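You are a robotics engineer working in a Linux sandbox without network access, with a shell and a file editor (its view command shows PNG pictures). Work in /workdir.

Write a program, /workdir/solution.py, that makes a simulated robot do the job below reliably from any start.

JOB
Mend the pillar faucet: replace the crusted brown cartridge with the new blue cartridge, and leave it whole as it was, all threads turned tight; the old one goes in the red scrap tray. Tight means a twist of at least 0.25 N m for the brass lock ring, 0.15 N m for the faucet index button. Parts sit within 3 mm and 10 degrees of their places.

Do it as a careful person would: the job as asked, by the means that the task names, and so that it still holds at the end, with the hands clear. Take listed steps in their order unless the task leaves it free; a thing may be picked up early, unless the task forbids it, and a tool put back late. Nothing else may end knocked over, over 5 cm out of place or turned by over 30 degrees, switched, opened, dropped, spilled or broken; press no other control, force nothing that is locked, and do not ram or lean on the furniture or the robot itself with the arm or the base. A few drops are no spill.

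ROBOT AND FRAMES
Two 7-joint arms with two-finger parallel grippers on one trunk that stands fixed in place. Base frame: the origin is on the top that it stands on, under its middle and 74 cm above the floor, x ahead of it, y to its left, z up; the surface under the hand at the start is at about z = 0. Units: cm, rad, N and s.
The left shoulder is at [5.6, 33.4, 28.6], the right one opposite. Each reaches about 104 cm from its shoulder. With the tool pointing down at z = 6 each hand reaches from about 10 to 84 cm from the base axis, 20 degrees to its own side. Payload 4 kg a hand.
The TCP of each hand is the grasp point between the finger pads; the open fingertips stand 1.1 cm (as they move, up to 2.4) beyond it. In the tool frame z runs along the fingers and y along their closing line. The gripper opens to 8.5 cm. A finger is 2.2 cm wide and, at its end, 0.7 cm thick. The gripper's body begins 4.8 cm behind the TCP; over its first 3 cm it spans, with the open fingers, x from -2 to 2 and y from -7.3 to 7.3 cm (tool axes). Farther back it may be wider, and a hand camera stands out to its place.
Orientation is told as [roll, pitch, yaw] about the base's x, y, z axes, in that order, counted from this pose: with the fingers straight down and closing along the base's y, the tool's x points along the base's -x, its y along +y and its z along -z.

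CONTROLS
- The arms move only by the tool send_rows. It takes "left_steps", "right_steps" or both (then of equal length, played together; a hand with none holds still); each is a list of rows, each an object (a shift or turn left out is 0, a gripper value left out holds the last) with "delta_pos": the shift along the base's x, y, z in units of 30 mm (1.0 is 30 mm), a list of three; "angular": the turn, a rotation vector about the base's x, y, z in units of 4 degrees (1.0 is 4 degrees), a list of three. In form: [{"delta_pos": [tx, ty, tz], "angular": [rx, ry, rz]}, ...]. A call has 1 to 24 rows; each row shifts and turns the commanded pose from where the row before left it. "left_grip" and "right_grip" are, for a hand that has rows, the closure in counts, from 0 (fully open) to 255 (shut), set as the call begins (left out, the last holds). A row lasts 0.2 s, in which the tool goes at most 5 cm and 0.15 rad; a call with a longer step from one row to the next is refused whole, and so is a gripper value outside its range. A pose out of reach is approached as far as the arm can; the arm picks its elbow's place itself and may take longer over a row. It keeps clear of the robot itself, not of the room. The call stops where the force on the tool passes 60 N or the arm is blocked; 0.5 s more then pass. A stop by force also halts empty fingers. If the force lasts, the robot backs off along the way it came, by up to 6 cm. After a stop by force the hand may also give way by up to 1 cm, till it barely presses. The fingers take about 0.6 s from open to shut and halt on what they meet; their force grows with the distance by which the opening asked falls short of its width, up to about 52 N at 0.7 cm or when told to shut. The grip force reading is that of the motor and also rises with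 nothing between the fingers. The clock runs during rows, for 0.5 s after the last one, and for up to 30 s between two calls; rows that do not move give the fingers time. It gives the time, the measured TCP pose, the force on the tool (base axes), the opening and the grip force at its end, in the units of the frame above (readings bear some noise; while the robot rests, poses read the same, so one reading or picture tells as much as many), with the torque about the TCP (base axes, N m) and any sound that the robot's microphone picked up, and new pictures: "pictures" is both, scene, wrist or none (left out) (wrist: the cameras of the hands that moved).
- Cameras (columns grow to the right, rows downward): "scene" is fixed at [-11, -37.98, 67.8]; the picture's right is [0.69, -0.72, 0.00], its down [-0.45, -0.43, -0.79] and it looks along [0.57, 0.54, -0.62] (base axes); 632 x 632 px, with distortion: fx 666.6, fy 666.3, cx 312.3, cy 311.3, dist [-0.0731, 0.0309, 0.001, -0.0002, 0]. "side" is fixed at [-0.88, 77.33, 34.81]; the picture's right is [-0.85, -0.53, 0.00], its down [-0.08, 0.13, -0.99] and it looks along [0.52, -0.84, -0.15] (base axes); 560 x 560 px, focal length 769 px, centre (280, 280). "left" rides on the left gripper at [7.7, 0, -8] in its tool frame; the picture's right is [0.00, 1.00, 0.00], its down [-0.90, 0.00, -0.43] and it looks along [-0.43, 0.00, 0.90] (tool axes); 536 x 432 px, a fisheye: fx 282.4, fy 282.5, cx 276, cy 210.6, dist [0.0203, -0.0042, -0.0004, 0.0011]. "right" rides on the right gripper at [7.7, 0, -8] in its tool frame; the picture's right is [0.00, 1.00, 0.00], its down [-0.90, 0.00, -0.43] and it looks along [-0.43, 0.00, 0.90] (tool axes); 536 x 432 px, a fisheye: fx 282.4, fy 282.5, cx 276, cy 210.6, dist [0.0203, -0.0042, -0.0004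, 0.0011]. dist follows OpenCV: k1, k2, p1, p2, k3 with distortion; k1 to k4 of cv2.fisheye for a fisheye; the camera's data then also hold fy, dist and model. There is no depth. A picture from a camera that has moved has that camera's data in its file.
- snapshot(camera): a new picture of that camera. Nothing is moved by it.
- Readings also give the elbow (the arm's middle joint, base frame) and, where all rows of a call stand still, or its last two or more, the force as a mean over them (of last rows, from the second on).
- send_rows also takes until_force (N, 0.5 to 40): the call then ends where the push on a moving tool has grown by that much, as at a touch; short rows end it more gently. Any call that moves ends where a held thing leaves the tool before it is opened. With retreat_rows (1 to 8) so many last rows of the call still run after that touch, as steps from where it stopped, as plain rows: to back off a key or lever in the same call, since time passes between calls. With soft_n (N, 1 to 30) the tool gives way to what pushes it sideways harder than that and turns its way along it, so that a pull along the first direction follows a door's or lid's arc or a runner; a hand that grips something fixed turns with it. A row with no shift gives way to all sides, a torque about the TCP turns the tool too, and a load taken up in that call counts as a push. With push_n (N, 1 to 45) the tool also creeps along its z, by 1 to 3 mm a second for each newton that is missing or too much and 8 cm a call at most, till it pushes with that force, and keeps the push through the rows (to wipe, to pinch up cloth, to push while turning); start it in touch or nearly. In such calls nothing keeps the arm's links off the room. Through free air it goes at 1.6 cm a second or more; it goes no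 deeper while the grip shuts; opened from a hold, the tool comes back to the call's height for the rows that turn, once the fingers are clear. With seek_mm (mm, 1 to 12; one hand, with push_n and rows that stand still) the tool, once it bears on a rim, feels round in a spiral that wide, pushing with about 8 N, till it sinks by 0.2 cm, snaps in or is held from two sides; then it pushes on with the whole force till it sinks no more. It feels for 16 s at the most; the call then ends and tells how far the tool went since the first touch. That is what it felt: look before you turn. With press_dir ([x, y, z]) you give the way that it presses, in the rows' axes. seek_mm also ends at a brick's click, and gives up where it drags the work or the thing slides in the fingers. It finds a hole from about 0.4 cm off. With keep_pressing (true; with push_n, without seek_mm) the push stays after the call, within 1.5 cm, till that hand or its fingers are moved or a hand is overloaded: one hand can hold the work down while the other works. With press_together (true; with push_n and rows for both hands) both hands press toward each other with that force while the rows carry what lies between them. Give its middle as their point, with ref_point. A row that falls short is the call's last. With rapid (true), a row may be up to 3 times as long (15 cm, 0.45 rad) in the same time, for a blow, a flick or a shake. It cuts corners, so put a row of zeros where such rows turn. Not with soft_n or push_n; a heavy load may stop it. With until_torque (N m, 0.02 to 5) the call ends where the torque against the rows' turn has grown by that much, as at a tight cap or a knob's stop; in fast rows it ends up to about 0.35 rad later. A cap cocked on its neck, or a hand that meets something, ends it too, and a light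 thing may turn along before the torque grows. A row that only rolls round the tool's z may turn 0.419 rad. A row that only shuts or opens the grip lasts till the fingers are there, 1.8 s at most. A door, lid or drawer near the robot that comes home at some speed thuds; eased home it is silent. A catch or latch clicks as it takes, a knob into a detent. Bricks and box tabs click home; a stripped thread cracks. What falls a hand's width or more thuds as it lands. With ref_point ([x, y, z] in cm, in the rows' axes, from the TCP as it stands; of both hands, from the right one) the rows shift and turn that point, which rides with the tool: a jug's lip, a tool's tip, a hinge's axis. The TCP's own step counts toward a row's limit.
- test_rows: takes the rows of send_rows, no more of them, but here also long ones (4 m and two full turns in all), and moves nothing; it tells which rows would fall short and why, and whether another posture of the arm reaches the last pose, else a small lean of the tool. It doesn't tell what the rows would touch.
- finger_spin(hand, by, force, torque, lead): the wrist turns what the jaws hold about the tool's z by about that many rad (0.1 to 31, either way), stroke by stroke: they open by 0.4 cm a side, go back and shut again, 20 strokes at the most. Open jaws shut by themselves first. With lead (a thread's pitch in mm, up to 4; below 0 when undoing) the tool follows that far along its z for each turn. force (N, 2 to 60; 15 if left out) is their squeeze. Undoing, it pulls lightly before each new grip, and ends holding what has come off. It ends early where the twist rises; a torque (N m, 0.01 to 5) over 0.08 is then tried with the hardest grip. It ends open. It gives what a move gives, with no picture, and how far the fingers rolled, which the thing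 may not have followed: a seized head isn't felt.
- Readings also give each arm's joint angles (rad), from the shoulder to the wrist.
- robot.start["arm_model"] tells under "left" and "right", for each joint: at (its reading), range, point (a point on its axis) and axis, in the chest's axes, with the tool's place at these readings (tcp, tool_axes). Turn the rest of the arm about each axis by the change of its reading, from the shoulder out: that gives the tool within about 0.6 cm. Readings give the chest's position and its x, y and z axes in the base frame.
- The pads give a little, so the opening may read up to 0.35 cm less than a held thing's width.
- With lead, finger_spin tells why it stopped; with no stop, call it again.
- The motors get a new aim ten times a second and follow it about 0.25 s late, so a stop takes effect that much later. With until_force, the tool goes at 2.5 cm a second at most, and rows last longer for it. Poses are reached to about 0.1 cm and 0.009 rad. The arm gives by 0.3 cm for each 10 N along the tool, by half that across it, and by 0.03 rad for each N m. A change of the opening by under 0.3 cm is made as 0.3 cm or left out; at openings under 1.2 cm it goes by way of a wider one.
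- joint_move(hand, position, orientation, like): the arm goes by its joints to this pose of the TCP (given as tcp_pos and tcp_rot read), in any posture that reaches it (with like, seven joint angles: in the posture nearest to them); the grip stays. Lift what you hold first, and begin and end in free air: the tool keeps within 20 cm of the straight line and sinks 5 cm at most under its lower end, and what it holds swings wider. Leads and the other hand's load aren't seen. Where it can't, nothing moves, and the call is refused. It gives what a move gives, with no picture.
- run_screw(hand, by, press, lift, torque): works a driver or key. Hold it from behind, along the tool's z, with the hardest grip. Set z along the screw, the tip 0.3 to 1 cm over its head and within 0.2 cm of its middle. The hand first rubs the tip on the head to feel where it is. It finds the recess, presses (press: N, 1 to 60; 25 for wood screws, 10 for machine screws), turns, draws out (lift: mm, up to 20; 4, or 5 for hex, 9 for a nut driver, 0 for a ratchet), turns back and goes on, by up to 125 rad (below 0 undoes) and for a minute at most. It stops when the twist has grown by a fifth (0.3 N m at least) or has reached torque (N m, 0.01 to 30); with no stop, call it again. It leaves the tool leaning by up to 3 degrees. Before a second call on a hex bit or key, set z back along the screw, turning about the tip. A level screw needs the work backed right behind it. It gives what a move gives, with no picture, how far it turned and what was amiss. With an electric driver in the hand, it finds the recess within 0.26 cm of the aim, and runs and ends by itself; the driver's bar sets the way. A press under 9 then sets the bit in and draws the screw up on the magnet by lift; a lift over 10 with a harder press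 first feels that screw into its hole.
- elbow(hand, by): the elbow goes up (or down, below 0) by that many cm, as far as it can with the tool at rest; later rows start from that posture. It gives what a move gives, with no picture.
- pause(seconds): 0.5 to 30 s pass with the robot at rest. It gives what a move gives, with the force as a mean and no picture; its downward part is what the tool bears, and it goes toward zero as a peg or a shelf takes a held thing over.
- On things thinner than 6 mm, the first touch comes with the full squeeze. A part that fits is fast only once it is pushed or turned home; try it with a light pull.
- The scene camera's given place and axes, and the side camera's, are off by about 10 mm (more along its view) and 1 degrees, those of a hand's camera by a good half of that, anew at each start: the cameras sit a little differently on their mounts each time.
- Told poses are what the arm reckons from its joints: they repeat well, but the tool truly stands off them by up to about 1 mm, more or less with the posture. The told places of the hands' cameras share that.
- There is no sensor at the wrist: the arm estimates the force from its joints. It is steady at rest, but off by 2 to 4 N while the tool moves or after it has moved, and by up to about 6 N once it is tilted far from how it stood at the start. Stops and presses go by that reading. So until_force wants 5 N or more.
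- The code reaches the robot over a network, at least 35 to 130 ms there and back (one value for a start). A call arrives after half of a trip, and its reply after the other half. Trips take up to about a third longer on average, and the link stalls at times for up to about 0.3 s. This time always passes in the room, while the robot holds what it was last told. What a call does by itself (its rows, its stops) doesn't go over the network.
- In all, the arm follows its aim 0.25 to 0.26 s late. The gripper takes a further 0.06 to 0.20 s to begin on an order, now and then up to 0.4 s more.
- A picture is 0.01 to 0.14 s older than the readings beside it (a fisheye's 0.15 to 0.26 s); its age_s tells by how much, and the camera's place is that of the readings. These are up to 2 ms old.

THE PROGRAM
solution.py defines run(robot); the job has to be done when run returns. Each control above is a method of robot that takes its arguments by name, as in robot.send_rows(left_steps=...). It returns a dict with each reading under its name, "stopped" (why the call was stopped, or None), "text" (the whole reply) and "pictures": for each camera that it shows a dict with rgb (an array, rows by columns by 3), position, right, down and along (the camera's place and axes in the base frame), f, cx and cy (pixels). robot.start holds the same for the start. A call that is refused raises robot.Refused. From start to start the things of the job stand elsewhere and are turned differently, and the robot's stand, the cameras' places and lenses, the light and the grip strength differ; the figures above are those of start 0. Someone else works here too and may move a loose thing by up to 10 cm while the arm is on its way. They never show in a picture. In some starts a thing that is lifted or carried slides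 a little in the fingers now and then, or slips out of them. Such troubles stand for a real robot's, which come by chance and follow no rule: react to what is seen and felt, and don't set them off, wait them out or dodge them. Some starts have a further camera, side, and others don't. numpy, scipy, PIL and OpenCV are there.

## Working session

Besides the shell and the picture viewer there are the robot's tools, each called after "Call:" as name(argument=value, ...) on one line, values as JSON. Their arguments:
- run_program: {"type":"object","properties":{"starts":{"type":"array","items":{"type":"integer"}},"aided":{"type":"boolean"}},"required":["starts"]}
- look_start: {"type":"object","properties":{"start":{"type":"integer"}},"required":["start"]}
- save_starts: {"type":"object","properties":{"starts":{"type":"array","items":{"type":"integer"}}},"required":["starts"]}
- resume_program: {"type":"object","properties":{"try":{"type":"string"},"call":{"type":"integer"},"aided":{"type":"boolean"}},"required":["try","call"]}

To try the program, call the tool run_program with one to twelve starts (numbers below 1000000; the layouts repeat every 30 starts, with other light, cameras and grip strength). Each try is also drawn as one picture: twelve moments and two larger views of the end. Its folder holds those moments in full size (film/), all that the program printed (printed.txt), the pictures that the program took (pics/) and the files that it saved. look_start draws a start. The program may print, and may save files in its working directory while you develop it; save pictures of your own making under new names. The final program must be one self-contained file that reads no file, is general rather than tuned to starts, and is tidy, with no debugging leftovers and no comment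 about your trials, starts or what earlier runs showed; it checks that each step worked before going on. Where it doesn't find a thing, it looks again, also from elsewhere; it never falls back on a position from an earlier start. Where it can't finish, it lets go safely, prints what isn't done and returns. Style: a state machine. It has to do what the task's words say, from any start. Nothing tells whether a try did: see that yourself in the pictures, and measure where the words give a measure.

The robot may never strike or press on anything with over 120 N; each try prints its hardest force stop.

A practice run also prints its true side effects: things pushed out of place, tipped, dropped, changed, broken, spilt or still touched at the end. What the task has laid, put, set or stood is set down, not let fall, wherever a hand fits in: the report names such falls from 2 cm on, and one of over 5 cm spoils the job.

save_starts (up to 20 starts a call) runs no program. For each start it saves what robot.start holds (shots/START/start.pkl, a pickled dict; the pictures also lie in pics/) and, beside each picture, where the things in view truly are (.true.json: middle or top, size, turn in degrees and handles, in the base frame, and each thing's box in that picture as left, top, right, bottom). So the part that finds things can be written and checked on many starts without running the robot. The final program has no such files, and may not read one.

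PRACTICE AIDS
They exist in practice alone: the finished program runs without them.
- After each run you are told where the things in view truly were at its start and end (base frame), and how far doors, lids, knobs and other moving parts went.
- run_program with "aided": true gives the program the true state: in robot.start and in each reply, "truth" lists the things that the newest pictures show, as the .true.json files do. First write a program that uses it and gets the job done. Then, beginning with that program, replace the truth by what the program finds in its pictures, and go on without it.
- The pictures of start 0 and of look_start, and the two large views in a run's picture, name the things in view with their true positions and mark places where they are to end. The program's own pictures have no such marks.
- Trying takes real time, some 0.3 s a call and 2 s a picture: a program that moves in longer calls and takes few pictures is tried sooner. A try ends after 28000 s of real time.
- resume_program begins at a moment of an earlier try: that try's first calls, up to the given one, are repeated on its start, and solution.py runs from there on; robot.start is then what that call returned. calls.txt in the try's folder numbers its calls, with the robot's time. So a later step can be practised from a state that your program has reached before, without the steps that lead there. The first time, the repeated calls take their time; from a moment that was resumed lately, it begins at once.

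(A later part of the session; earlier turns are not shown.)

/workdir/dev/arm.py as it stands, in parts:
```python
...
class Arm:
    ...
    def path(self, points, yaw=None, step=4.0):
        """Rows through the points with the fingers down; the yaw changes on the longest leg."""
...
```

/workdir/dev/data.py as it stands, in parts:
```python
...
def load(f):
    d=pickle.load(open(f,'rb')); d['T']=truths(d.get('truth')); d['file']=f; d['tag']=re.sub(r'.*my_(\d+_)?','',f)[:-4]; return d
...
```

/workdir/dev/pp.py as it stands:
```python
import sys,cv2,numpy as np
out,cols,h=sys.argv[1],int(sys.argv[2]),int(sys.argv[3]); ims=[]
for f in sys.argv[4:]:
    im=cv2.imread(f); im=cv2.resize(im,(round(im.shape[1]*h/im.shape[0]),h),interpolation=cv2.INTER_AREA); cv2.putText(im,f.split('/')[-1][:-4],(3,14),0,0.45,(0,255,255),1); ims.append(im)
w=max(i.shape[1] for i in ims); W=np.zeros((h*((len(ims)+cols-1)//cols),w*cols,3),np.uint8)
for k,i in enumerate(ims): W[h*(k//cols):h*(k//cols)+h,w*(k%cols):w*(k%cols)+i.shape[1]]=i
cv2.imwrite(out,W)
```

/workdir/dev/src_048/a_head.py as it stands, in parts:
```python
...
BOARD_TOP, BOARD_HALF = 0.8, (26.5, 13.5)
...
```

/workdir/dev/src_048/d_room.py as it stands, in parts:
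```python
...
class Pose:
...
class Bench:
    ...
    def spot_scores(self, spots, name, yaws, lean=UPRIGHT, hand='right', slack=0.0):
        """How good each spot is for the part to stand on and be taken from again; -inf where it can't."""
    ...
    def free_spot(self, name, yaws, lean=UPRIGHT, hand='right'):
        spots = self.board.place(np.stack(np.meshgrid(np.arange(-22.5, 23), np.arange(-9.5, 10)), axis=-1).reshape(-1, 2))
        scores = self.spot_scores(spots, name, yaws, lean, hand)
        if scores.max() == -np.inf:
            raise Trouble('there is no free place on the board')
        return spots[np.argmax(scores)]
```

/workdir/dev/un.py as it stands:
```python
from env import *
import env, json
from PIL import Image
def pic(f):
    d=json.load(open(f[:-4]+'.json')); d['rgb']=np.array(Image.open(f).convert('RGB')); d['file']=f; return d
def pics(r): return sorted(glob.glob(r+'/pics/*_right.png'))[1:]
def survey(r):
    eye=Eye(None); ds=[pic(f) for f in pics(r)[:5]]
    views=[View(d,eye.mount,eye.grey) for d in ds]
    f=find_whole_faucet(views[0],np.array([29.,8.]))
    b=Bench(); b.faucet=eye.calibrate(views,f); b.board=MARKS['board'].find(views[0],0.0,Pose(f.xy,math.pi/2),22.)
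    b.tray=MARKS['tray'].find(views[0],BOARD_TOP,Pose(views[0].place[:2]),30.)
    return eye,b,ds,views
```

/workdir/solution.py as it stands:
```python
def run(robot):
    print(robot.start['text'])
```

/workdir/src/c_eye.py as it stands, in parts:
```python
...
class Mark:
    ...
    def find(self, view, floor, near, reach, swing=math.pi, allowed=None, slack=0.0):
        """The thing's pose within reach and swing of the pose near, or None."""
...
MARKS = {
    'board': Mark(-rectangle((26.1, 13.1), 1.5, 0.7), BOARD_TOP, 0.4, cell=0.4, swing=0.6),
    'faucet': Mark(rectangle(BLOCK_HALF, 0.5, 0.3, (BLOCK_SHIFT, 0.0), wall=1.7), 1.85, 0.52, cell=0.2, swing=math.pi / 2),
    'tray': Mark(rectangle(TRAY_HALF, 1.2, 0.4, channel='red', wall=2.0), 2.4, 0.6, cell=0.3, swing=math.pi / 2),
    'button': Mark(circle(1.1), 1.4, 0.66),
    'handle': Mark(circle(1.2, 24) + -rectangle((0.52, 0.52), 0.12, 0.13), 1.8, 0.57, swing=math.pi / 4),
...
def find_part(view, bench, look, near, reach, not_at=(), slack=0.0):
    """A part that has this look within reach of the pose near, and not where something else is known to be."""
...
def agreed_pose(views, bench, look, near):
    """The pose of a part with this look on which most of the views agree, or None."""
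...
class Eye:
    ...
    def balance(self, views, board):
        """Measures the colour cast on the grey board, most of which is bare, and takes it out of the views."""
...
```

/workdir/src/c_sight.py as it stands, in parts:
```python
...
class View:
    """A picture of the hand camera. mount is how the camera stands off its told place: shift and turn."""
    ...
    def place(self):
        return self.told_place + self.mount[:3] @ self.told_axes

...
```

Call:
resume_program(try="049_start130", call=169, aided=true)

```text
start 130: the program ran to its end; ended at 331 s after 0 calls; force stops 0; side effects: tp ring is still touched; picture: runs/050_start130/film.png
truly, at the start (base frame, cm): pillar faucet on its stone block middle [36.0, 12.0, 5.4], turned -81.0 degrees; new blue cartridge middle [20.7, 7.1, 4.8], turned -138.0 degrees; cross handle middle [36.3, 10.0, 12.8], turned -81.0 degrees; faucet bell shroud middle [36.3, 10.0, 10.3], turned -81.0 degrees; faucet index button middle [36.3, 10.0, 14.4], turned -81.0 degrees; red scrap tray top [30.0, -7.6, 1.2], turned -86.0 degrees; red scrap tray middle [30.0, -7.6, 2.0], turned -86.0 degrees; grey work board middle [32.3, 9.6, 0.4], turned -86.0 degrees; faucet leaflet middle [60.5, 5.7, 13.3], turned -90.0 degrees; left sliding door middle [80.0, 17.0, 29.5], slid to 51.9 (shut 0.0, open 51.9)
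truly, at the end (base frame, cm): pillar faucet on its stone block middle [36.0, 12.0, 5.4], turned -81.0 degrees; new blue cartridge middle [20.7, 7.1, 4.8], turned -138.0 degrees; cross handle middle [22.1, 17.5, 1.7], turned -75.0 degrees; brass lock ring middle [33.4, -2.8, 6.2], turned -47.0 degrees; faucet bell shroud middle [32.6, 26.3, 2.3], turned -127.0 degrees; faucet index button middle [40.3, -1.3, 1.5], turned -71.0 degrees; crusted brown cartridge middle [36.3, 10.0, 10.8], turned -81.0 degrees; red scrap tray top [30.0, -7.6, 1.2], turned -86.0 degrees; red scrap tray middle [30.0, -7.6, 2.0], turned -86.0 degrees; grey work board middle [32.3, 9.6, 0.4], turned -86.0 degrees; faucet leaflet middle [60.5, 5.7, 13.3], turned -90.0 degrees
truly, parts that move: left sliding door slides from 0 (shut) to 519 (open) mm: 519 at the start, 519 to 519 on the way, 519 at the end
time: 330.8
left_tcp_pos: [36.0, 59.98, 35.99]
left_tcp_rot: [0.0, 0.0, 0.997]
left_contact_force: [-1.3, 0.0, -0.9]
left_ft_torque: [0.02, -0.28, 0.07]
left_gripper_width: 0.0
left_grip_force: 39.9
left_joint angles: [-1.482, 0.908, -1.927, 1.415, 0.916, 1.946, 1.958]
left_elbow: [7.49, 65.81, 54.89]
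right_tcp_pos: [33.36, -2.79, 7.58]
right_tcp_rot: [-0.004, 0.003, -0.517]
right_contact_force: [0.2, -0.6, 1.7]
right_ft_torque: [0.19, 0.0, -0.01]
right_gripper_width: 4.32
right_grip_force: 47.0
right_joint angles: [0.607, 0.595, -0.314, 1.944, 0.286, 0.649, 1.524]
right_elbow: [25.59, -20.1, 63.49]
right joints allow a turn about the tool's z of: [5.934, -2.269]
chest position: [-0.02, 0.01, 28.58]
chest axes: [[1.0, 0.0, 0.0], [0.0, 1.0, 0.0], [0.0, 0.0, 1.0]]
```

```bash
cd /workdir && ./final.sh >/dev/null; cat > /tmp/t.py <<'E'
import sys; sys.path.insert(0,'dev')
from un import *
r='runs/049_start130'
env.LOG=print
eye,b,ds,views=survey(r)
eye.balance(views,b.board)
print(b.faucet,b.board,b.tray)
for f in pics(r):
    v=View(pic(f),eye.mount,eye.grey)
    print(f[-13:])
    t=MARKS['tray'].find(v,BOARD_TOP,b.tray,12.0,swing=0.7)
    print('   ->',t)
E
python3 /tmp/t.py
```

```text
     find faucet [35.2  9.4] 1.72 fit 0.73 
     find button [35.16  9.58] 1.71 fit 0.81 
     find faucet [35.26  9.48] 1.71 fit 0.74 
     find button [35.16  9.58] 1.71 fit 0.81 
     find faucet [35.66  9.68] 1.71 fit 0.65 
     find button [35.36  9.78] 1.71 fit 0.79 
     find faucet [35.86 10.48] 1.71 fit 0.75 
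     find button [35.96 10.68] 1.71 fit 0.76 
     find faucet [36.86 10.48] 1.71 fit 0.71 
     find button [36.86 10.28] 1.71 fit 0.77 
     find faucet [36.66  9.28] 1.71 fit 0.81 
     find button [36.76  9.18] 1.71 fit 0.59 NO
   calibrated [ 8.0000e-02  5.0400e-01 -5.2400e-01  1.0000e-02 -8.0000e-03 -1.0000e-03
  3.6236e+01  1.0001e+01  1.7160e+00 -9.4000e-02 -6.8500e-01] share 0.88
     find board [32.06  9.48] 1.63 fit 0.72 
     find tray [29.57 -7.24] -1.49 fit 0.90 
   grey [92.45377 86.66397 90.59767]
Pose(xy=array([36.23561321, 10.00059071]), yaw=np.float64(1.7156915582537504)) Pose(xy=array([32.10108081,  9.64620894]), yaw=np.float64(1.634348719566724)) Pose(xy=array([29.61504164, -7.63400488]), yaw=np.float64(-1.5085483324922626))
008_right.png
     find tray [29.62 -7.33] -1.51 fit 0.90 
   -> Pose(xy=array([29.6180992 , -7.62426051]), yaw=np.float64(-1.5084007895927782))
012_right.png
     find tray [29.92 -7.03] -1.51 fit 0.90 
   -> Pose(xy=array([29.7824384 , -7.48145992]), yaw=np.float64(-1.5057826373049947))
017_right.png
     find tray [30.22 -7.03] -1.45 fit 0.68 
   -> Pose(xy=array([29.92947388, -7.39844341]), yaw=np.float64(-1.5059726354213268))
022_right.png
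     find tray [30.22 -7.03] -1.45 fit 0.72 
   -> Pose(xy=array([29.87206184, -7.46759566]), yaw=np.float64(-1.5076160017981102))
027_right.png
     find tray [29.92 -7.03] -1.45 fit 0.51 NO
   -> None
031_right.png
     find tray [29.92 -6.73] -1.45 fit 0.57 NO
   -> None
083_right.png
     find tray [29.92 -7.33] -1.51 fit 0.91 
   -> Pose(xy=array([29.96616129, -7.46667644]), yaw=np.float64(-1.5074863765283233))
092_right.png
     find tray [30.22 -7.33] -1.45 fit 0.61 
   -> Pose(xy=array([29.96747186, -7.42786187]), yaw=np.float64(-1.5056258231091566))
097_right.png
     find tray [29.92 -7.03] -1.51 fit 0.89 
   -> Pose(xy=array([29.7915985 , -7.38720263]), yaw=np.float64(-1.5061956079953964))
108_right.png
     find tray [29.02 -7.03] -1.51 fit 0.39 NO
   -> None
116_right.png
     find tray [29.32 -7.63] -2.23 fit 0.33 NO
   -> None
122_right.png
     find tray [29.92 -7.03] -1.51 fit 0.90 
   -> Pose(xy=array([29.80140348, -7.42010535]), yaw=np.float64(-1.506406561744782))
147_right.png
     find tray [41.62  3.17] -1.39 fit 0.33 NO
   -> None
155_right.png
     find tray [33.22 -6.73] -1.63 fit 0.35 NO
   -> None
159_right.png
     find tray [29.62 -6.73] -1.51 fit 0.67 
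   -> Pose(xy=array([29.8848261 , -7.38841827]), yaw=np.float64(-1.5087244147382186))
204_right.png
     find tray [29.92 -7.33] -1.51 fit 0.90 
   -> Pose(xy=array([29.84190686, -7.54302016]), yaw=np.float64(-1.507509223418639))
212_right.png
     find tray [29.92 -7.03] -1.45 fit 0.76 
   -> Pose(xy=array([29.90083394, -7.49262269]), yaw=np.float64(-1.507817673761681))
222_right.png
     find tray [29.92 -7.33] -1.51 fit 0.92 
   -> Pose(xy=array([29.87242249, -7.44724384]), yaw=np.float64(-1.5063165022534752))
232_right.png
     find tray [30.22 -7.33] -1.51 fit 0.86 
   -> Pose(xy=array([29.99316617, -7.49672929]), yaw=np.float64(-1.4978623289745787))
242_right.png
     find tray [29.92 -7.63] -1.51 fit 0.91 
   -> Pose(xy=array([29.995131  , -7.50854925]), yaw=np.float64(-1.504125219591637))
252_right.png
     find tray [29.92 -7.63] -1.51 fit 0.91 
   -> Pose(xy=array([30.00283313, -7.4752714 ]), yaw=np.float64(-1.5028905177711886))
262_right.png
     find tray [30.22 -7.33] -1.51 fit 0.73 
   -> Pose(xy=array([30.01386184, -7.39372866]), yaw=np.float64(-1.5040761693562577))
270_right.png
     find tray [30.52 -7.33] -1.51 fit 0.72 
   -> Pose(xy=array([30.03196967, -7.37144626]), yaw=np.float64(-1.501229492273207))
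```

```bash
cd /workdir && cat > /tmp/t.py <<'E'
import sys; sys.path.insert(0,'dev')
from un import *
r='runs/049_start130'
eye,b,ds,views=survey(r)
eye.balance(views,b.board)
env.LOG=print
for v in views:
    print(MARKS['tray'].find(v, BOARD_TOP, Pose(v.place[:2]), 30.0))
    print(find_part(v, b, 'new', Pose(v.place[:2]), 30.0))
E
python3 /tmp/t.py; diff <(sed 's/ *# DEV//' runs/049_start130/solution.py) solution.py && echo same
```

```text
     find tray [29.57 -7.24] -1.49 fit 0.90 
Pose(xy=array([29.61754802, -7.62485645]), yaw=np.float64(-1.5071673866449504))
     find new [20.67  7.16] 0.0 fit 0.89 
Pose(xy=array([20.68795742,  7.20527105]), yaw=np.float64(7.137233692935036e-12))
     find tray [29.91 -7.2 ] -1.55 fit 0.90 
Pose(xy=array([29.78142664, -7.48045644]), yaw=np.float64(-1.5055608944447063))
     find new [21.11  7.3 ] 0.0 fit 0.32 NO
None
     find tray [30.38 -7.14] -1.43 fit 0.68 
Pose(xy=array([29.9268559 , -7.39794705]), yaw=np.float64(-1.506617408417804))
     find new [22.68  8.26] 0.0 fit 0.36 NO
None
     find tray [30.15 -7.21] -1.55 fit 0.71 
Pose(xy=array([29.87478734, -7.47010915]), yaw=np.float64(-1.5077230278803195))
     find new [20.95  7.29] 0.0 fit 0.61 
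Pose(xy=array([20.95557181,  7.2919067 ]), yaw=np.float64(1.351051330614838e-10))
     find tray [30.08 -7.14] -1.49 fit 0.51 NO
None
     find new [21.48  6.96] 0.0 fit 0.46 
Pose(xy=array([21.79502683,  6.96381615]), yaw=np.float64(-7.838687954600547e-10))
same
```

```bash
cd /workdir && cat > /tmp/t.py <<'E'
import sys; sys.path.insert(0,'dev')
from un import *
r='runs/049_start130'
eye,b,ds,views=survey(r)
eye.balance(views,b.board)
b.loose['new']=Pose(np.array([20.7,7.2]))
env.LOG=print
P={int(f[-13:-10]):View(pic(f),eye.mount,eye.grey) for f in pics(r)}
def kt(k):
    print(k)
    v=P[k]
    b.tray = MARKS['tray'].find(v, BOARD_TOP, b.tray, 12.0, swing=0.7) or b.tray
    b.loose['new'] = find_part(v, b, 'new', b.loose['new'], 12.0) or b.loose['new']
    print('   ', b.tray, b.loose['new'].xy)
kt(31); print(b.free_spot('button',ALL_YAWS)); kt(83); b.loose['button']=Pose(np.array([40.3,-1.3]))
kt(97); print(b.free_spot('handle',ALL_YAWS)); kt(108); b.loose['handle']=Pose(np.array([22.1,17.5]))
kt(122); print(b.free_spot('shroud',ALL_YAWS)); kt(147); b.loose['shroud']=Pose(np.array([32.6,26.3]))
kt(159); print(b.free_spot('ring',ALL_YAWS)); kt(204)
print(b.spot_scores(np.array([33.4,-2.8]),'ring',[-0.517],slack=0.65))
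E
python3 /tmp/t.py
```

```text
31
     find tray [29.92 -6.73] -1.45 fit 0.57 NO
     find new [20.8  7.2] 0.0 fit 0.49 
    Pose(xy=array([29.61504164, -7.63400488]), yaw=np.float64(-1.5085483324922626)) [20.69149437  7.19539338]
[40.31630064 -1.35425301]
83
     find tray [29.92 -7.33] -1.51 fit 0.91 
     find new [ 8.69 -4.8 ] 0.0 fit 0.00 NO
    Pose(xy=array([29.96616129, -7.46667644]), yaw=np.float64(-1.5074863765283233)) [20.69149437  7.19539338]
97
     find tray [29.67 -6.87] -1.51 fit 0.89 
     find new [20.69  7.3 ] 0.0 fit 0.63 
    Pose(xy=array([29.7918695, -7.3900995]), yaw=np.float64(-1.5057177929688408)) [20.76854661  7.29774542]
[22.08042738 17.52570796]
108
     find tray [28.89 -7.09] -1.51 fit 0.39 NO
     find new [20.57  7.3 ] -0.0 fit 0.83 
    Pose(xy=array([29.7918695, -7.3900995]), yaw=np.float64(-1.5057177929688408)) [20.59755261  7.26185045]
122
     find tray [29.79 -7.09] -1.51 fit 0.90 
     find new [21.    7.36] 0.0 fit 0.46 
    Pose(xy=array([29.80390444, -7.42176798]), yaw=np.float64(-1.5063543216800528)) [20.8019506   7.30214406]
[32.5501439 26.2081636]
147
     find tray [41.8   3.08] -1.45 fit 0.35 NO
     find new [21.   8.5] -0.0 fit 0.70 
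    Pose(xy=array([29.80390444, -7.42176798]), yaw=np.float64(-1.5063543216800528)) [21.08326434  8.78385873]
159
     find tray [29.5  -6.82] -1.51 fit 0.67 
     find new [19.98  8.48] 0.0 fit 0.37 NO
    Pose(xy=array([29.88060343, -7.39060612]), yaw=np.float64(-1.5088558493611786)) [21.08326434  8.78385873]
[24.56629409 25.70008664]
204
     find tray [29.88 -7.39] -1.51 fit 0.90 
     find new [23.78  5.78] 0.0 fit 0.19 NO
    Pose(xy=array([29.83908634, -7.545503  ]), yaw=np.float64(-1.5071703817804492)) [21.08326434  8.78385873]
-inf
```

```bash
cd /workdir && cat > /tmp/t.py <<'E'
import sys; sys.path.insert(0,'dev')
from un import *
r='runs/049_start130'
eye,b,ds,views=survey(r)
eye.balance(views,b.board)
b.tray=MARKS['tray'].find(views[0], BOARD_TOP, Pose(views[0].place[:2]), 30.0)
b.loose['new']=find_part(views[0], b, 'new', Pose(views[0].place[:2]), 30.0)
env.LOG=print
P={int(f[-13:-10]):View(pic(f),eye.mount,eye.grey) for f in pics(r)}
def kt(k,fa=False):
    print(k)
    v=P[k]
    if fa: b.faucet=MARKS['faucet'].find(v,BOARD_TOP,b.faucet,1.0,swing=0.06)
    b.tray = MARKS['tray'].find(v, BOARD_TOP, b.tray, 12.0, swing=0.7) or b.tray
    b.loose['new'] = find_part(v, b, 'new', b.loose['new'], 12.0) or b.loose['new']
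    print('   ', b.tray, b.loose['new'].xy, b.faucet)
def cf(k,name,xy):
    b.loose[name]=Pose(np.array(xy)); s=find_part(P[k],b,name,b.loose[name],1.5); print(name,s); b.loose[name]=s
M=['handle','shroud','ring','old']
b.mounted=M; kt(31,1); xy=b.free_spot('button',ALL_YAWS); print(xy); kt(83); cf(92,'button',xy)
b.mounted=M[1:]; kt(97,1); xy=b.free_spot('handle',ALL_YAWS); print(xy); kt(108); cf(116,'handle',xy)
b.mounted=M[2:];kt(122,1); xy=b.free_spot('shroud',ALL_YAWS); print(xy); kt(147); cf(155,'shroud',xy)
b.mounted=M[3:];kt(159,1); print(b.free_spot('ring',ALL_YAWS)); kt(204)
print(b.spot_scores(np.array([33.4,-2.8]),'ring',[-0.517],slack=0.65))
E
python3 /tmp/t.py
```

```text
31
     find faucet [36.24 10.  ] 1.72 fit 0.76 
     find tray [29.92 -6.72] -1.45 fit 0.57 NO
     find new [20.79  7.21] 0.0 fit 0.49 
    Pose(xy=array([29.61754802, -7.62485645]), yaw=np.float64(-1.5071673866449504)) [20.69340559  7.19604304] Pose(xy=array([36.27320678, 10.02200077]), yaw=np.float64(1.717836331653009))
[40.31630064 -1.35425301]
83
     find tray [29.92 -7.32] -1.51 fit 0.91 
     find new [ 8.69 -4.8 ] 0.0 fit 0.00 NO
    Pose(xy=array([29.9641523 , -7.46724466]), yaw=np.float64(-1.5073346181107936)) [20.69340559  7.19604304] Pose(xy=array([36.27320678, 10.02200077]), yaw=np.float64(1.717836331653009))
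     find button [40.22 -1.25] 0.0 fit 0.89 
button Pose(xy=array([40.22787735, -1.29063369]), yaw=np.float64(-3.503269473878318e-09))
97
     find faucet [36.07 10.02] 1.72 fit 0.79 
     find tray [29.66 -6.87] -1.51 fit 0.89 
     find new [20.69  7.3 ] 0.0 fit 0.63 
    Pose(xy=array([29.79375543, -7.39065585]), yaw=np.float64(-1.5067388589495179)) [20.77111967  7.29908118] Pose(xy=array([36.1960993 , 10.03873375]), yaw=np.float64(1.715578829243657))
[22.08042738 17.52570796]
108
     find tray [28.89 -7.09] -1.51 fit 0.39 NO
     find new [20.57  7.3 ] -0.0 fit 0.83 
    Pose(xy=array([29.79375543, -7.39065585]), yaw=np.float64(-1.5067388589495179)) [20.59800801  7.26579997] Pose(xy=array([36.1960993 , 10.03873375]), yaw=np.float64(1.715578829243657))
     find handle [22.08 17.53] 0.12 fit 0.83 
handle Pose(xy=array([22.03051603, 17.50090016]), yaw=np.float64(0.24348097924442433))
122
     find faucet [36.2  10.04] 1.72 fit 0.76 
     find tray [29.79 -7.09] -1.51 fit 0.90 
     find new [21.    7.37] 0.0 fit 0.46 
    Pose(xy=array([29.80491392, -7.42036414]), yaw=np.float64(-1.5063349848599998)) [20.80378643  7.30241211] Pose(xy=array([36.22201366, 10.02871165]), yaw=np.float64(1.716054273456003))
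[32.5501439 26.2081636]
147
     find tray [41.8   3.08] -1.45 fit 0.35 NO
     find new [21.   8.6] 0.0 fit 0.70 
    Pose(xy=array([29.80491392, -7.42036414]), yaw=np.float64(-1.5063349848599998)) [21.07841447  8.78835905] Pose(xy=array([36.22201366, 10.02871165]), yaw=np.float64(1.716054273456003))
     find shroud [32.55 26.31] 0.0 fit 0.88 
shroud Pose(xy=array([32.56727954, 26.35820516]), yaw=np.float64(-6.546661773724967e-10))
159
     find faucet [36.22 10.03] 1.72 fit 0.86 
     find tray [29.5  -6.82] -1.51 fit 0.67 
     find new [19.98  8.49] 0.0 fit 0.37 NO
    Pose(xy=array([29.88041431, -7.39114563]), yaw=np.float64(-1.5092039999236362)) [21.07841447  8.78835905] Pose(xy=array([36.26649884, 10.00072809]), yaw=np.float64(1.716382059741849))
[24.56629409 25.70008664]
204
     find tray [29.88 -7.39] -1.51 fit 0.90 
     find new [23.78  5.79] 0.0 fit 0.19 NO
    Pose(xy=array([29.83749058, -7.54472086]), yaw=np.float64(-1.5075209351032115)) [21.07841447  8.78835905] Pose(xy=array([36.26649884, 10.00072809]), yaw=np.float64(1.716382059741849))
-inf
```

```bash
cd /workdir && cat > /tmp/t.py <<'E'
import sys; sys.path.insert(0,'dev')
from un import *
r='runs/049_start130'
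eye,b,ds,views=survey(r)
eye.balance(views,b.board)
b.loose['new']=find_part(views[0], b, 'new', Pose(views[0].place[:2]), 30.0)
M=['button','handle','shroud','ring','old']
real={'button':(40.23,-1.29),'handle':(22.03,17.5),'shroud':(32.57,26.36)}
t0=b.tray
for tray in (t0,Pose(np.array([100.,0]))):
    b.tray=tray; b.loose={'new':b.loose['new']}
    for k,n in enumerate(M[:4]):
        b.mounted=M[k+1:]; print(n,b.free_spot(n,ALL_YAWS))
        if n in real: b.loose[n]=Pose(np.array(real[n]))
E
python3 /tmp/t.py; sed -n 1,140p runs/049_start130/calls.txt | awk '{printf "%s:%s:%s ", $1,$2,substr($4,1,4)}'
```

```text
button [40.31630064 -1.35425301]
handle [22.08042738 17.52570796]
shroud [32.5501439 26.2081636]
ring [41.75884922 -8.27661197]
button [37.32235697 -1.54478187]
handle [32.45947008 -3.85829243]
shroud [33.4574513  -3.79478281]
ring [33.39394168 -2.79680158]
1:0.8:send 2:4.2:send 3:6.0:join 4:6.8:send 5:7.7:send 6:8.9:send 7:9.0:snap 8:11.2:send 9:12.4:send 10:12.5:snap 11:14.2:send 12:16.1:elbo 13:17.3:send 14:17.4:snap 15:20.2:send 16:21.7:elbo 17:22.9:send 18:23.0:snap 19:25.8:send 20:27.6:elbo 21:28.8:send 22:28.9:snap 23:34.0:send 24:35.2:send 25:35.3:snap 26:36.4:send 27:37.4:send 28:38.2:send 29:39.6:send 30:40.6:send 31:41.6:send 32:43.0:send 33:44.7:send 34:46.0:send 35:48.0:send 36:49.0:send 37:52.7:send 38:53.9:send 39:57.6:send 40:58.6:send 41:62.3:send 42:63.5:send 43:67.3:send 44:68.5:send 45:72.2:send 46:73.4:send 47:77.1:send 48:78.3:send 49:82.1:send 50:83.5:send 51:87.3:send 52:88.3:send 53:92.0:send 54:93.2:send 55:96.8:send 56:98.0:send 57:101.6:send 58:102.8:send 59:106.5:send 60:108.7:send 61:110.4:send 62:111.9:send 63:114.1:elbo 64:115.3:send 65:115.4:snap 66:121.6:send 67:123.4:send 68:126.0:send 69:127.2:send 70:128.4:send 71:129.6:send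 72:129.7:snap 73:131.9:send 74:134.0:send 75:136.0:send 76:136.1:snap 77:137.2:send 78:138.0:send 79:140.2:send 80:141.6:send 81:142.8:send 82:145.4:send 83:146.6:send 84:148.1:send 85:149.3:send 86:149.4:snap 87:154.9:send 88:156.7:send 89:159.3:send 90:160.5:send 91:161.6:send 92:162.8:send 93:162.8:snap 94:164.3:send 95:165.7:send 96:166.8:elbo 97:168.0:send 98:168.1:snap 99:169.3:send 100:170.1:send 101:173.7:send 102:175.1:send 103:179.5:send 104:183.4:send 105:185.3:elbo 106:188.7:send 107:190.2:elbo 108:192.2:send 109:194.4:send 110:195.9:send 111:200.9:send 112:202.5:send 113:204.3:send 114:208.3:send 115:220.4:join 116:222.4:send 117:223.6:send 118:223.7:snap 119:229.2:send 120:231.2:send 121:233.7:send 122:234.9:send 123:236.1:send 124:237.3:send 125:237.4:snap 126:238.8:send 127:241.2:send 128:242.4:send 129:242.5:snap 130:243.7:send 131:244.7:send 132:245.7:send 133:246.5:send 134:249.9:send 135:251.3:send 136:253.0:send 137:254.2:send 138:256.3:send 139:257.3:send 140:261.1:send 
```

```bash
cd /workdir && cat > /tmp/t.py <<'E'
import sys; sys.path.insert(0,'dev')
from un import *
r='runs/049_start130'
eye,b,ds,views=survey(r)
eye.balance(views,b.board)
P={int(f[-13:-10]):View(pic(f),eye.mount,eye.grey) for f in pics(r)}
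rng=np.random.default_rng(0)
for k in (147,159):
  out=[]
  for i in range(60):
    near=Pose(np.array([29.8,-7.42])+rng.normal(0,0.1,2),-1.506+rng.normal(0,0.02))
    t=MARKS['tray'].find(P[k],BOARD_TOP,near,12.0,swing=0.7)
    out.append(None if t is None else (*np.round(t.xy,1),round(t.yaw,2)))
  from collections import Counter
  print(k,Counter(map(str,out)))
E
python3 /tmp/t.py; cat runs/049_start130/pics/159_right.json
```

```text
147 Counter({'None': 60})
159 Counter({'(np.float64(29.9), np.float64(-7.4), np.float64(-1.51))': 58, '(np.float64(55.4), np.float64(-7.6), np.float64(-1.52))': 1, '(np.float64(62.9), np.float64(-8.1), np.float64(-1.51))': 1})
{"position": [40.59, 16.4, 27.44], "right": [0.8194, -0.5732, 0.0069], "down": [-0.5201, -0.7385, 0.4291], "along": [-0.2409, -0.3552, -0.9032], "f": 282.4, "cx": 276.0, "cy": 210.6, "fy": 282.5, "dist": [0.0203, -0.0042, -0.0004, 0.0011], "model": "fisheye", "age_s": 0.239}
```

```bash
cd /workdir && ls runs/049_start133/pics | grep right.png | tr '\n' ' '; cat > /tmp/t.py <<'E'
import sys; sys.path.insert(0,'dev')
from un import *
import json
r='runs/049_start133'
for f in pics(r):
    d=json.load(open(f[:-4]+'.json')); print(f[-13:-10], np.round(d['position'],1), np.round(d['along'],2))
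E
python3 /tmp/t.py; awk '$4!="send_rows"{printf "%s:%s:%s ", $1,$2,substr($4,1,4)}' runs/049_start133/calls.txt
```

```text
000_right.png 009_right.png 013_right.png 016_right.png 021_right.png 025_right.png 029_right.png 079_right.png 087_right.png 092_right.png 104_right.png 112_right.png 117_right.png 140_right.png 148_right.png 152_right.png 196_right.png 203_right.png 208_right.png 233_right.png 239_right.png 243_right.png 249_right.png 254_right.png 261_right.png 267_right.png 273_right.png 279_right.png 293_right.png 298_right.png 301_right.png 305_right.png 309_right.png 312_right.png 316_right.png 321_right.png 325_right.png 328_right.png 332_right.png 335_right.png 340_right.png 343_right.png 348_right.png 352_right.png 355_right.png 359_right.png 363_right.png 367_right.png 370_right.png 375_right.png 379_right.png 382_right.png 387_right.png 391_right.png 394_right.png 397_right.png 402_right.png 406_right.png 409_right.png 413_right.png 417_right.png 420_right.png 423_right.png 428_right.png 432_right.png 435_right.png 440_right.png 443_right.png 447_right.png 450_right.png 456_right.png 459_right.png 462_right.png 467_right.png 470_right.png 474_right.png 477_right.png 482_right.png 486_right.png 489_right.png 493_right.png 496_right.png 501_right.png 504_right.png 009 [21.2  8.  40. ] [ 0.43  0.   -0.9 ]
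013 [11.9 -4.  27.5] [ 0.42  0.1  -0.9 ]
016 [16.8  5.  27.5] [ 0.15 -0.41 -0.9 ]
021 [26.5  0.9 27.5] [-0.39 -0.18 -0.9 ]
025 [23.3 -8.9 27.5] [-0.22  0.37 -0.9 ]
029 [22.1  4.3 27.5] [-0.16 -0.4  -0.9 ]
079 [23.5  3.1 27.5] [ 0.37 -0.22 -0.9 ]
087 [23.5  3.1 14.1] [ 0.37 -0.22 -0.9 ]
092 [13.   1.9 27.4] [ 0.33 -0.27 -0.9 ]
104 [24.8 -8.6 27.4] [ 0.43 -0.01 -0.9 ]
112 [24.8 -8.6 14.5] [ 0.43 -0.01 -0.9 ]
117 [11.7 -0.9 27.4] [ 0.42 -0.11 -0.9 ]
140 [34.7 12.9 27.4] [-0.22 -0.37 -0.9 ]
148 [34.7 12.8 15.7] [-0.22 -0.37 -0.9 ]
152 [22.2  4.2 27.4] [-0.17 -0.4  -0.9 ]
196 [19.8 17.9 27.2] [ 0.37 -0.22 -0.9 ]
203 [19.8 18.  14.5] [ 0.37 -0.22 -0.9 ]
208 [11.6 -1.  27.5] [ 0.42 -0.11 -0.9 ]
233 [ 15.7 -12.5  27.4] [ 0.38 -0.21 -0.9 ]
239 [ 15.6 -12.6  21. ] [ 0.38 -0.21 -0.9 ]
243 [ 9.9 15.7 27.4] [ 0.38 -0.21 -0.9 ]
249 [ 9.9  8.1 20.7] [ 0.37  0.22 -0.9 ]
254 [ 9.8 15.9 20.6] [ 0.38 -0.21 -0.9 ]
261 [20.3 18.6 20.6] [-0.21 -0.37 -0.9 ]
267 [23.9 14.1 20.6] [-0.42 -0.12 -0.9 ]
273 [23.2  8.2 20.6] [-0.38  0.21 -0.9 ]
279 [11.5 18.  20.6] [ 0.28 -0.33 -0.9 ]
293 [10.9 10.2 27.4] [ 0.37 -0.21 -0.9 ]
298 [ 7.3 11.8 27.5] [ 0.37  0.21 -0.9 ]
301 [ 7.4 19.5 27.4] [ 0.37 -0.22 -0.9 ]
305 [17.9 22.3 27.3] [-0.22 -0.37 -0.9 ]
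309 [21.4 17.7 27.4] [-0.42 -0.11 -0.9 ]
312 [20.7 11.8 27.4] [-0.38  0.21 -0.9 ]
316 [12.8 20.9 27.5] [ 0.14 -0.41 -0.9 ]
321 [ 7.8 19.8 27.4] [ 0.37 -0.22 -0.9 ]
325 [ 7.7 11.9 27.4] [ 0.37  0.21 -0.9 ]
328 [ 7.8 19.7 27.4] [ 0.37 -0.22 -0.9 ]
332 [18.4 22.5 27.4] [-0.22 -0.37 -0.9 ]
335 [21.8 17.7 27.5] [-0.41 -0.11 -0.9 ]
340 [21.1 12.  27.5] [-0.37  0.22 -0.9 ]
343 [12.8 20.9 27.5] [ 0.14 -0.4  -0.9 ]
348 [ 7.8 19.8 27.5] [ 0.38 -0.22 -0.9 ]
352 [ 7.9 12.  27.4] [ 0.38  0.22 -0.9 ]
355 [ 7.9 19.8 27.4] [ 0.37 -0.22 -0.9 ]
359 [18.5 22.7 27.4] [-0.22 -0.38 -0.9 ]
363 [22.1 17.8 27.4] [-0.42 -0.11 -0.9 ]
367 [21.3 12.  27.3] [-0.38  0.22 -0.9 ]
370 [12.8 20.9 27.4] [ 0.13 -0.42 -0.9 ]
375 [ 7.7 19.7 27.4] [ 0.37 -0.21 -0.9 ]
379 [ 7.8 12.  27.4] [ 0.37  0.21 -0.9 ]
382 [ 7.7 19.8 27.4] [ 0.37 -0.21 -0.9 ]
387 [18.2 22.7 27.4] [-0.21 -0.37 -0.9 ]
391 [21.9 17.9 27.5] [-0.41 -0.11 -0.9 ]
394 [21.1 12.1 27.4] [-0.38  0.21 -0.9 ]
397 [12.8 20.9 27.5] [ 0.13 -0.41 -0.9 ]
402 [ 7.8 19.8 27.5] [ 0.37 -0.22 -0.9 ]
406 [ 8.  11.9 27.5] [ 0.37  0.21 -0.9 ]
409 [ 8.  19.7 27.5] [ 0.37 -0.22 -0.9 ]
413 [12.6 23.3 27.5] [ 0.11 -0.41 -0.9 ]
417 [18.4 22.6 27.5] [-0.21 -0.37 -0.9 ]
420 [21.2 11.9 27.5] [-0.37  0.21 -0.9 ]
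423 [12.8 20.7 27.5] [ 0.13 -0.41 -0.9 ]
428 [ 7.7 19.8 27.4] [ 0.37 -0.22 -0.9 ]
432 [ 7.7 12.1 27.4] [ 0.37  0.21 -0.9 ]
435 [ 7.8 19.8 27.4] [ 0.37 -0.22 -0.9 ]
440 [18.4 22.6 27.4] [-0.22 -0.37 -0.9 ]
443 [21.8 17.8 27.4] [-0.42 -0.11 -0.9 ]
447 [21.1 12.  27.4] [-0.37  0.22 -0.9 ]
450 [12.7 20.8 27.5] [ 0.14 -0.41 -0.9 ]
456 [ 7.7 19.9 27.4] [ 0.38 -0.22 -0.9 ]
459 [ 7.7 12.  27.4] [ 0.38  0.22 -0.9 ]
462 [ 7.7 19.7 27.5] [ 0.37 -0.22 -0.9 ]
467 [18.3 22.5 27.4] [-0.22 -0.37 -0.9 ]
470 [21.8 17.8 27.4] [-0.42 -0.11 -0.9 ]
474 [21.1 11.9 27.4] [-0.38  0.22 -0.9 ]
477 [12.6 21.  27.4] [ 0.13 -0.41 -0.9 ]
482 [ 7.8 19.8 27.4] [ 0.37 -0.22 -0.9 ]
486 [ 7.8 12.  27.4] [ 0.37  0.21 -0.9 ]
489 [ 7.8 19.6 27.4] [ 0.37 -0.22 -0.9 ]
493 [18.2 22.5 27.4] [-0.22 -0.37 -0.9 ]
496 [21.8 17.9 27.4] [-0.42 -0.11 -0.9 ]
501 [21.  12.  27.4] [-0.37  0.22 -0.9 ]
504 [12.8 20.8 27.4] [ 0.13 -0.41 -0.9 ]
3:11.5:join 7:14.4:snap 10:18.1:snap 13:21.2:snap 15:26.1:elbo 17:27.5:snap 20:31.6:snap 23:38.0:snap 59:110.5:elbo 61:111.9:snap 68:125.5:snap 72:129.4:snap 82:143.6:snap 89:157.2:snap 93:162.5:snap 99:175.4:elbo 109:211.6:join 112:216.3:snap 119:229.9:snap 123:234.1:snap 159:312.6:elbo 161:313.9:snap 168:327.0:snap 172:332.9:snap 178:346.9:elbo 180:352.9:elbo 182:357.6:elbo 191:391.6:join 194:394.5:snap 200:406.2:snap 204:411.1:snap 206:414.9:elbo 209:419.6:snap 214:426.7:snap 217:432.2:elbo 220:437.0:snap 223:441.9:elbo 226:447.4:snap 229:451.7:elbo 232:456.4:snap 237:467.1:snap 251:484.5:snap 253:488.5:elbo 255:489.8:snap 258:493.3:snap 260:497.1:elbo 262:498.5:snap 264:502.2:elbo 266:503.5:snap 269:506.6:snap 272:513.7:snap 277:518.7:snap 279:522.9:elbo 281:524.2:snap 284:527.8:snap 286:532.1:elbo 288:533.4:snap 291:536.5:snap 293:540.1:elbo 295:541.5:snap 298:548.5:snap 303:553.5:snap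 305:557.6:elbo 307:558.9:snap 310:562.5:snap 312:566.5:elbo 314:567.9:snap 317:571.0:snap 319:574.3:elbo 321:575.6:snap 324:582.6:snap 329:587.6:snap 331:591.9:elbo 333:593.2:snap 336:596.8:snap 338:600.6:elbo 340:602.0:snap 342:605.6:elbo 344:607.0:snap 347:610.1:snap 350:617.1:snap 355:622.1:snap 357:626.4:elbo 359:627.6:snap 362:631.2:snap 365:633.9:snap 367:638.2:elbo 369:639.5:snap 372:643.9:snap 375:650.9:snap 380:655.8:snap 382:659.8:elbo 384:661.2:snap 387:664.7:snap 389:668.7:elbo 391:670.1:snap 394:673.2:snap 396:677.0:elbo 398:678.3:snap 401:685.3:snap 405:690.8:elbo 407:692.1:snap 410:696.1:snap 413:698.9:snap 415:703.3:elbo 417:704.6:snap 420:707.7:snap 422:711.0:elbo 424:712.3:snap 427:719.3:snap 432:724.3:snap 434:728.1:elbo 436:729.5:snap 439:733.1:snap 441:737.1:elbo 443:738.4:snap 446:741.6:snap 448:745.3:elbo 450:746.6:snap 453:753.6:snap 
```

View /workdir/runs/049_start133/film.png

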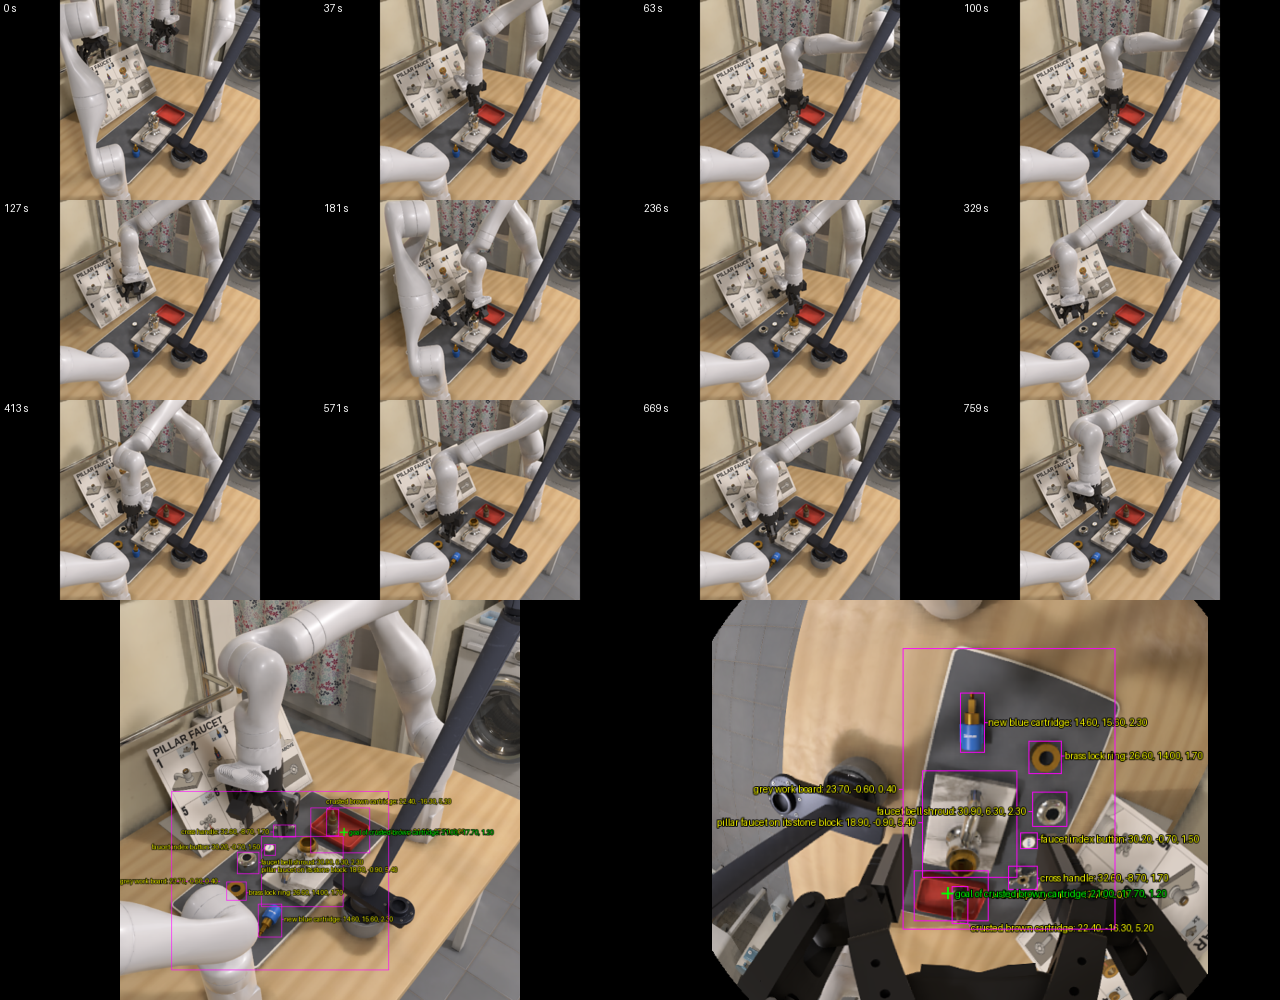

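```bash
cd /workdir && python3 dev/pp.py /tmp/a.png 4 380 runs/049_start133/pics/{273,279,293,298,301,305,312,316}_right.png; sed -n 228,256p runs/049_start133/calls.txt | paste - - - -
```

```text
228 449.8 s send_rows	229 451.7 s elbow	230 455.1 s send_rows	231 456.3 s send_rows
232 456.4 s snapshot	233 457.5 s send_rows	234 462.2 s send_rows	235 465.6 s send_rows
236 466.8 s send_rows	237 467.1 s snapshot	238 467.9 s send_rows	239 470.0 s send_rows
240 471.0 s send_rows	241 472.0 s send_rows	242 473.4 s send_rows	243 474.6 s send_rows
244 475.8 s send_rows	245 477.2 s send_rows	246 478.9 s send_rows	247 479.9 s send_rows
248 480.7 s send_rows	249 483.1 s send_rows	250 484.4 s send_rows	251 484.5 s snapshot
252 487.2 s send_rows	253 488.5 s elbow	254 489.7 s send_rows	255 489.8 s snapshot
256 492.0 s send_rows			
```

View /tmp/a.png

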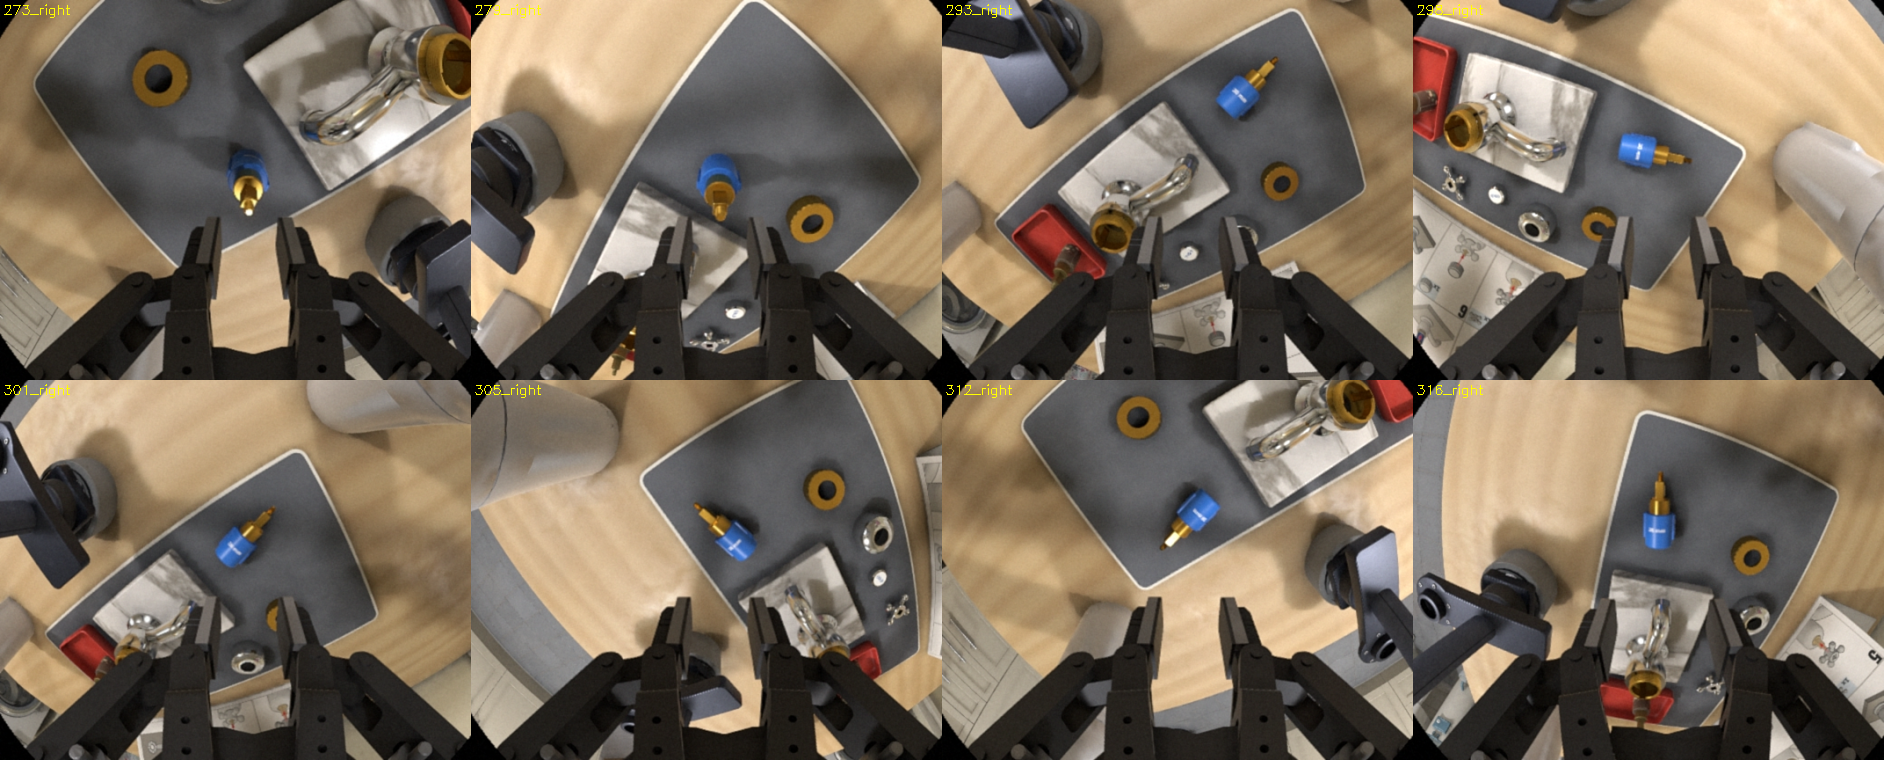

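```bash
cd /workdir && cat > /tmp/t.py <<'E'
import sys; sys.path.insert(0,'dev')
from un import *
r='runs/049_start133'
eye,b,ds,views=survey(r)
eye.balance(views,b.board)
P={int(f[-13:-10]):View(pic(f),eye.mount,eye.grey) for f in pics(r)}
b.loose={'button':Pose(np.array([30.2,-0.7])),'handle':Pose(np.array([32.6,-8.7])),'shroud':Pose(np.array([30.9,6.3])),'ring':Pose(np.array([26.6,14.0])),'old':b.tray}
env.LOG=print
last=Pose(np.array([17.6,6.4]))
g=find_part(P[293],b,'fallen new',last,13.0); print(g)
pose=agreed_pose([P[k] for k in (298,301,305,309,312)],b,'fallen new',g); print(pose)
for k in (316,343,370,397):
    print(find_part(P[k],b,'fallen new',pose,0.8), find_part(P[k],b,'fallen new',pose,0.6,slack=0.15), find_part(P[k],b,'fallen new',pose,3))
E
python3 /tmp/t.py
cat > solution.py <<'E'
def run(robot):
    print(robot.start['text'])
E
```

```text
     find fallen new [14.  15.7] 1.91 fit 0.72 
Pose(xy=array([14. , 15.7]), yaw=np.float64(1.9106443409888743))
     find fallen new [14.45 16.  ] 1.91 fit 0.80 
     find fallen new [14.45 15.85] 1.86 fit 0.75 
     find fallen new [14.45 15.85] 1.91 fit 0.77 
     find fallen new [14.45 16.  ] 1.91 fit 0.80 
     find fallen new [14.45 16.15] 1.91 fit 0.76 
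     find fallen new [14.45 16.  ] 1.91 fit 0.80 
     find fallen new [14.45 15.85] 1.86 fit 0.75 
     find fallen new [14.45 15.85] 1.91 fit 0.77 
     find fallen new [14.45 16.  ] 1.91 fit 0.80 
     find fallen new [14.45 16.15] 1.91 fit 0.76 
     agree fallen new 5 of 5 [[14.45, 16.0], [14.45, 15.85], [14.45, 15.85], [14.45, 16.0], [14.45, 16.15]]
     height fallen new 0.18
Pose(xy=array([14.45, 15.97]), yaw=np.float64(1.9005883181415644))
     find fallen new [13.55 15.07] -1.27 fit 0.00 NO
     find fallen new [13.85 15.37] -1.27 fit 0.00 NO
     find fallen new [14.45 15.82] 1.9 fit 0.74 
None None Pose(xy=array([14.45, 15.82]), yaw=np.float64(1.9005883181415644))
     find fallen new [13.55 15.07] -1.27 fit 0.00 NO
     find fallen new [13.85 15.37] -1.27 fit 0.00 NO
     find fallen new [14.45 15.82] 1.85 fit 0.77 
None None Pose(xy=array([14.45, 15.82]), yaw=np.float64(1.8503082039050152))
     find fallen new [13.55 15.07] -1.27 fit 0.00 NO
     find fallen new [13.85 15.37] -1.27 fit 0.00 NO
     find fallen new [14.45 15.82] 1.85 fit 0.71 
None None Pose(xy=array([14.45, 15.82]), yaw=np.float64(1.8503082039050152))
     find fallen new [13.55 15.07] -1.27 fit 0.00 NO
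     find fallen new [13.85 15.37] -1.27 fit 0.00 NO
     find fallen new [14.45 15.82] 1.85 fit 0.75 
None None Pose(xy=array([14.45, 15.82]), yaw=np.float64(1.8503082039050152))
```

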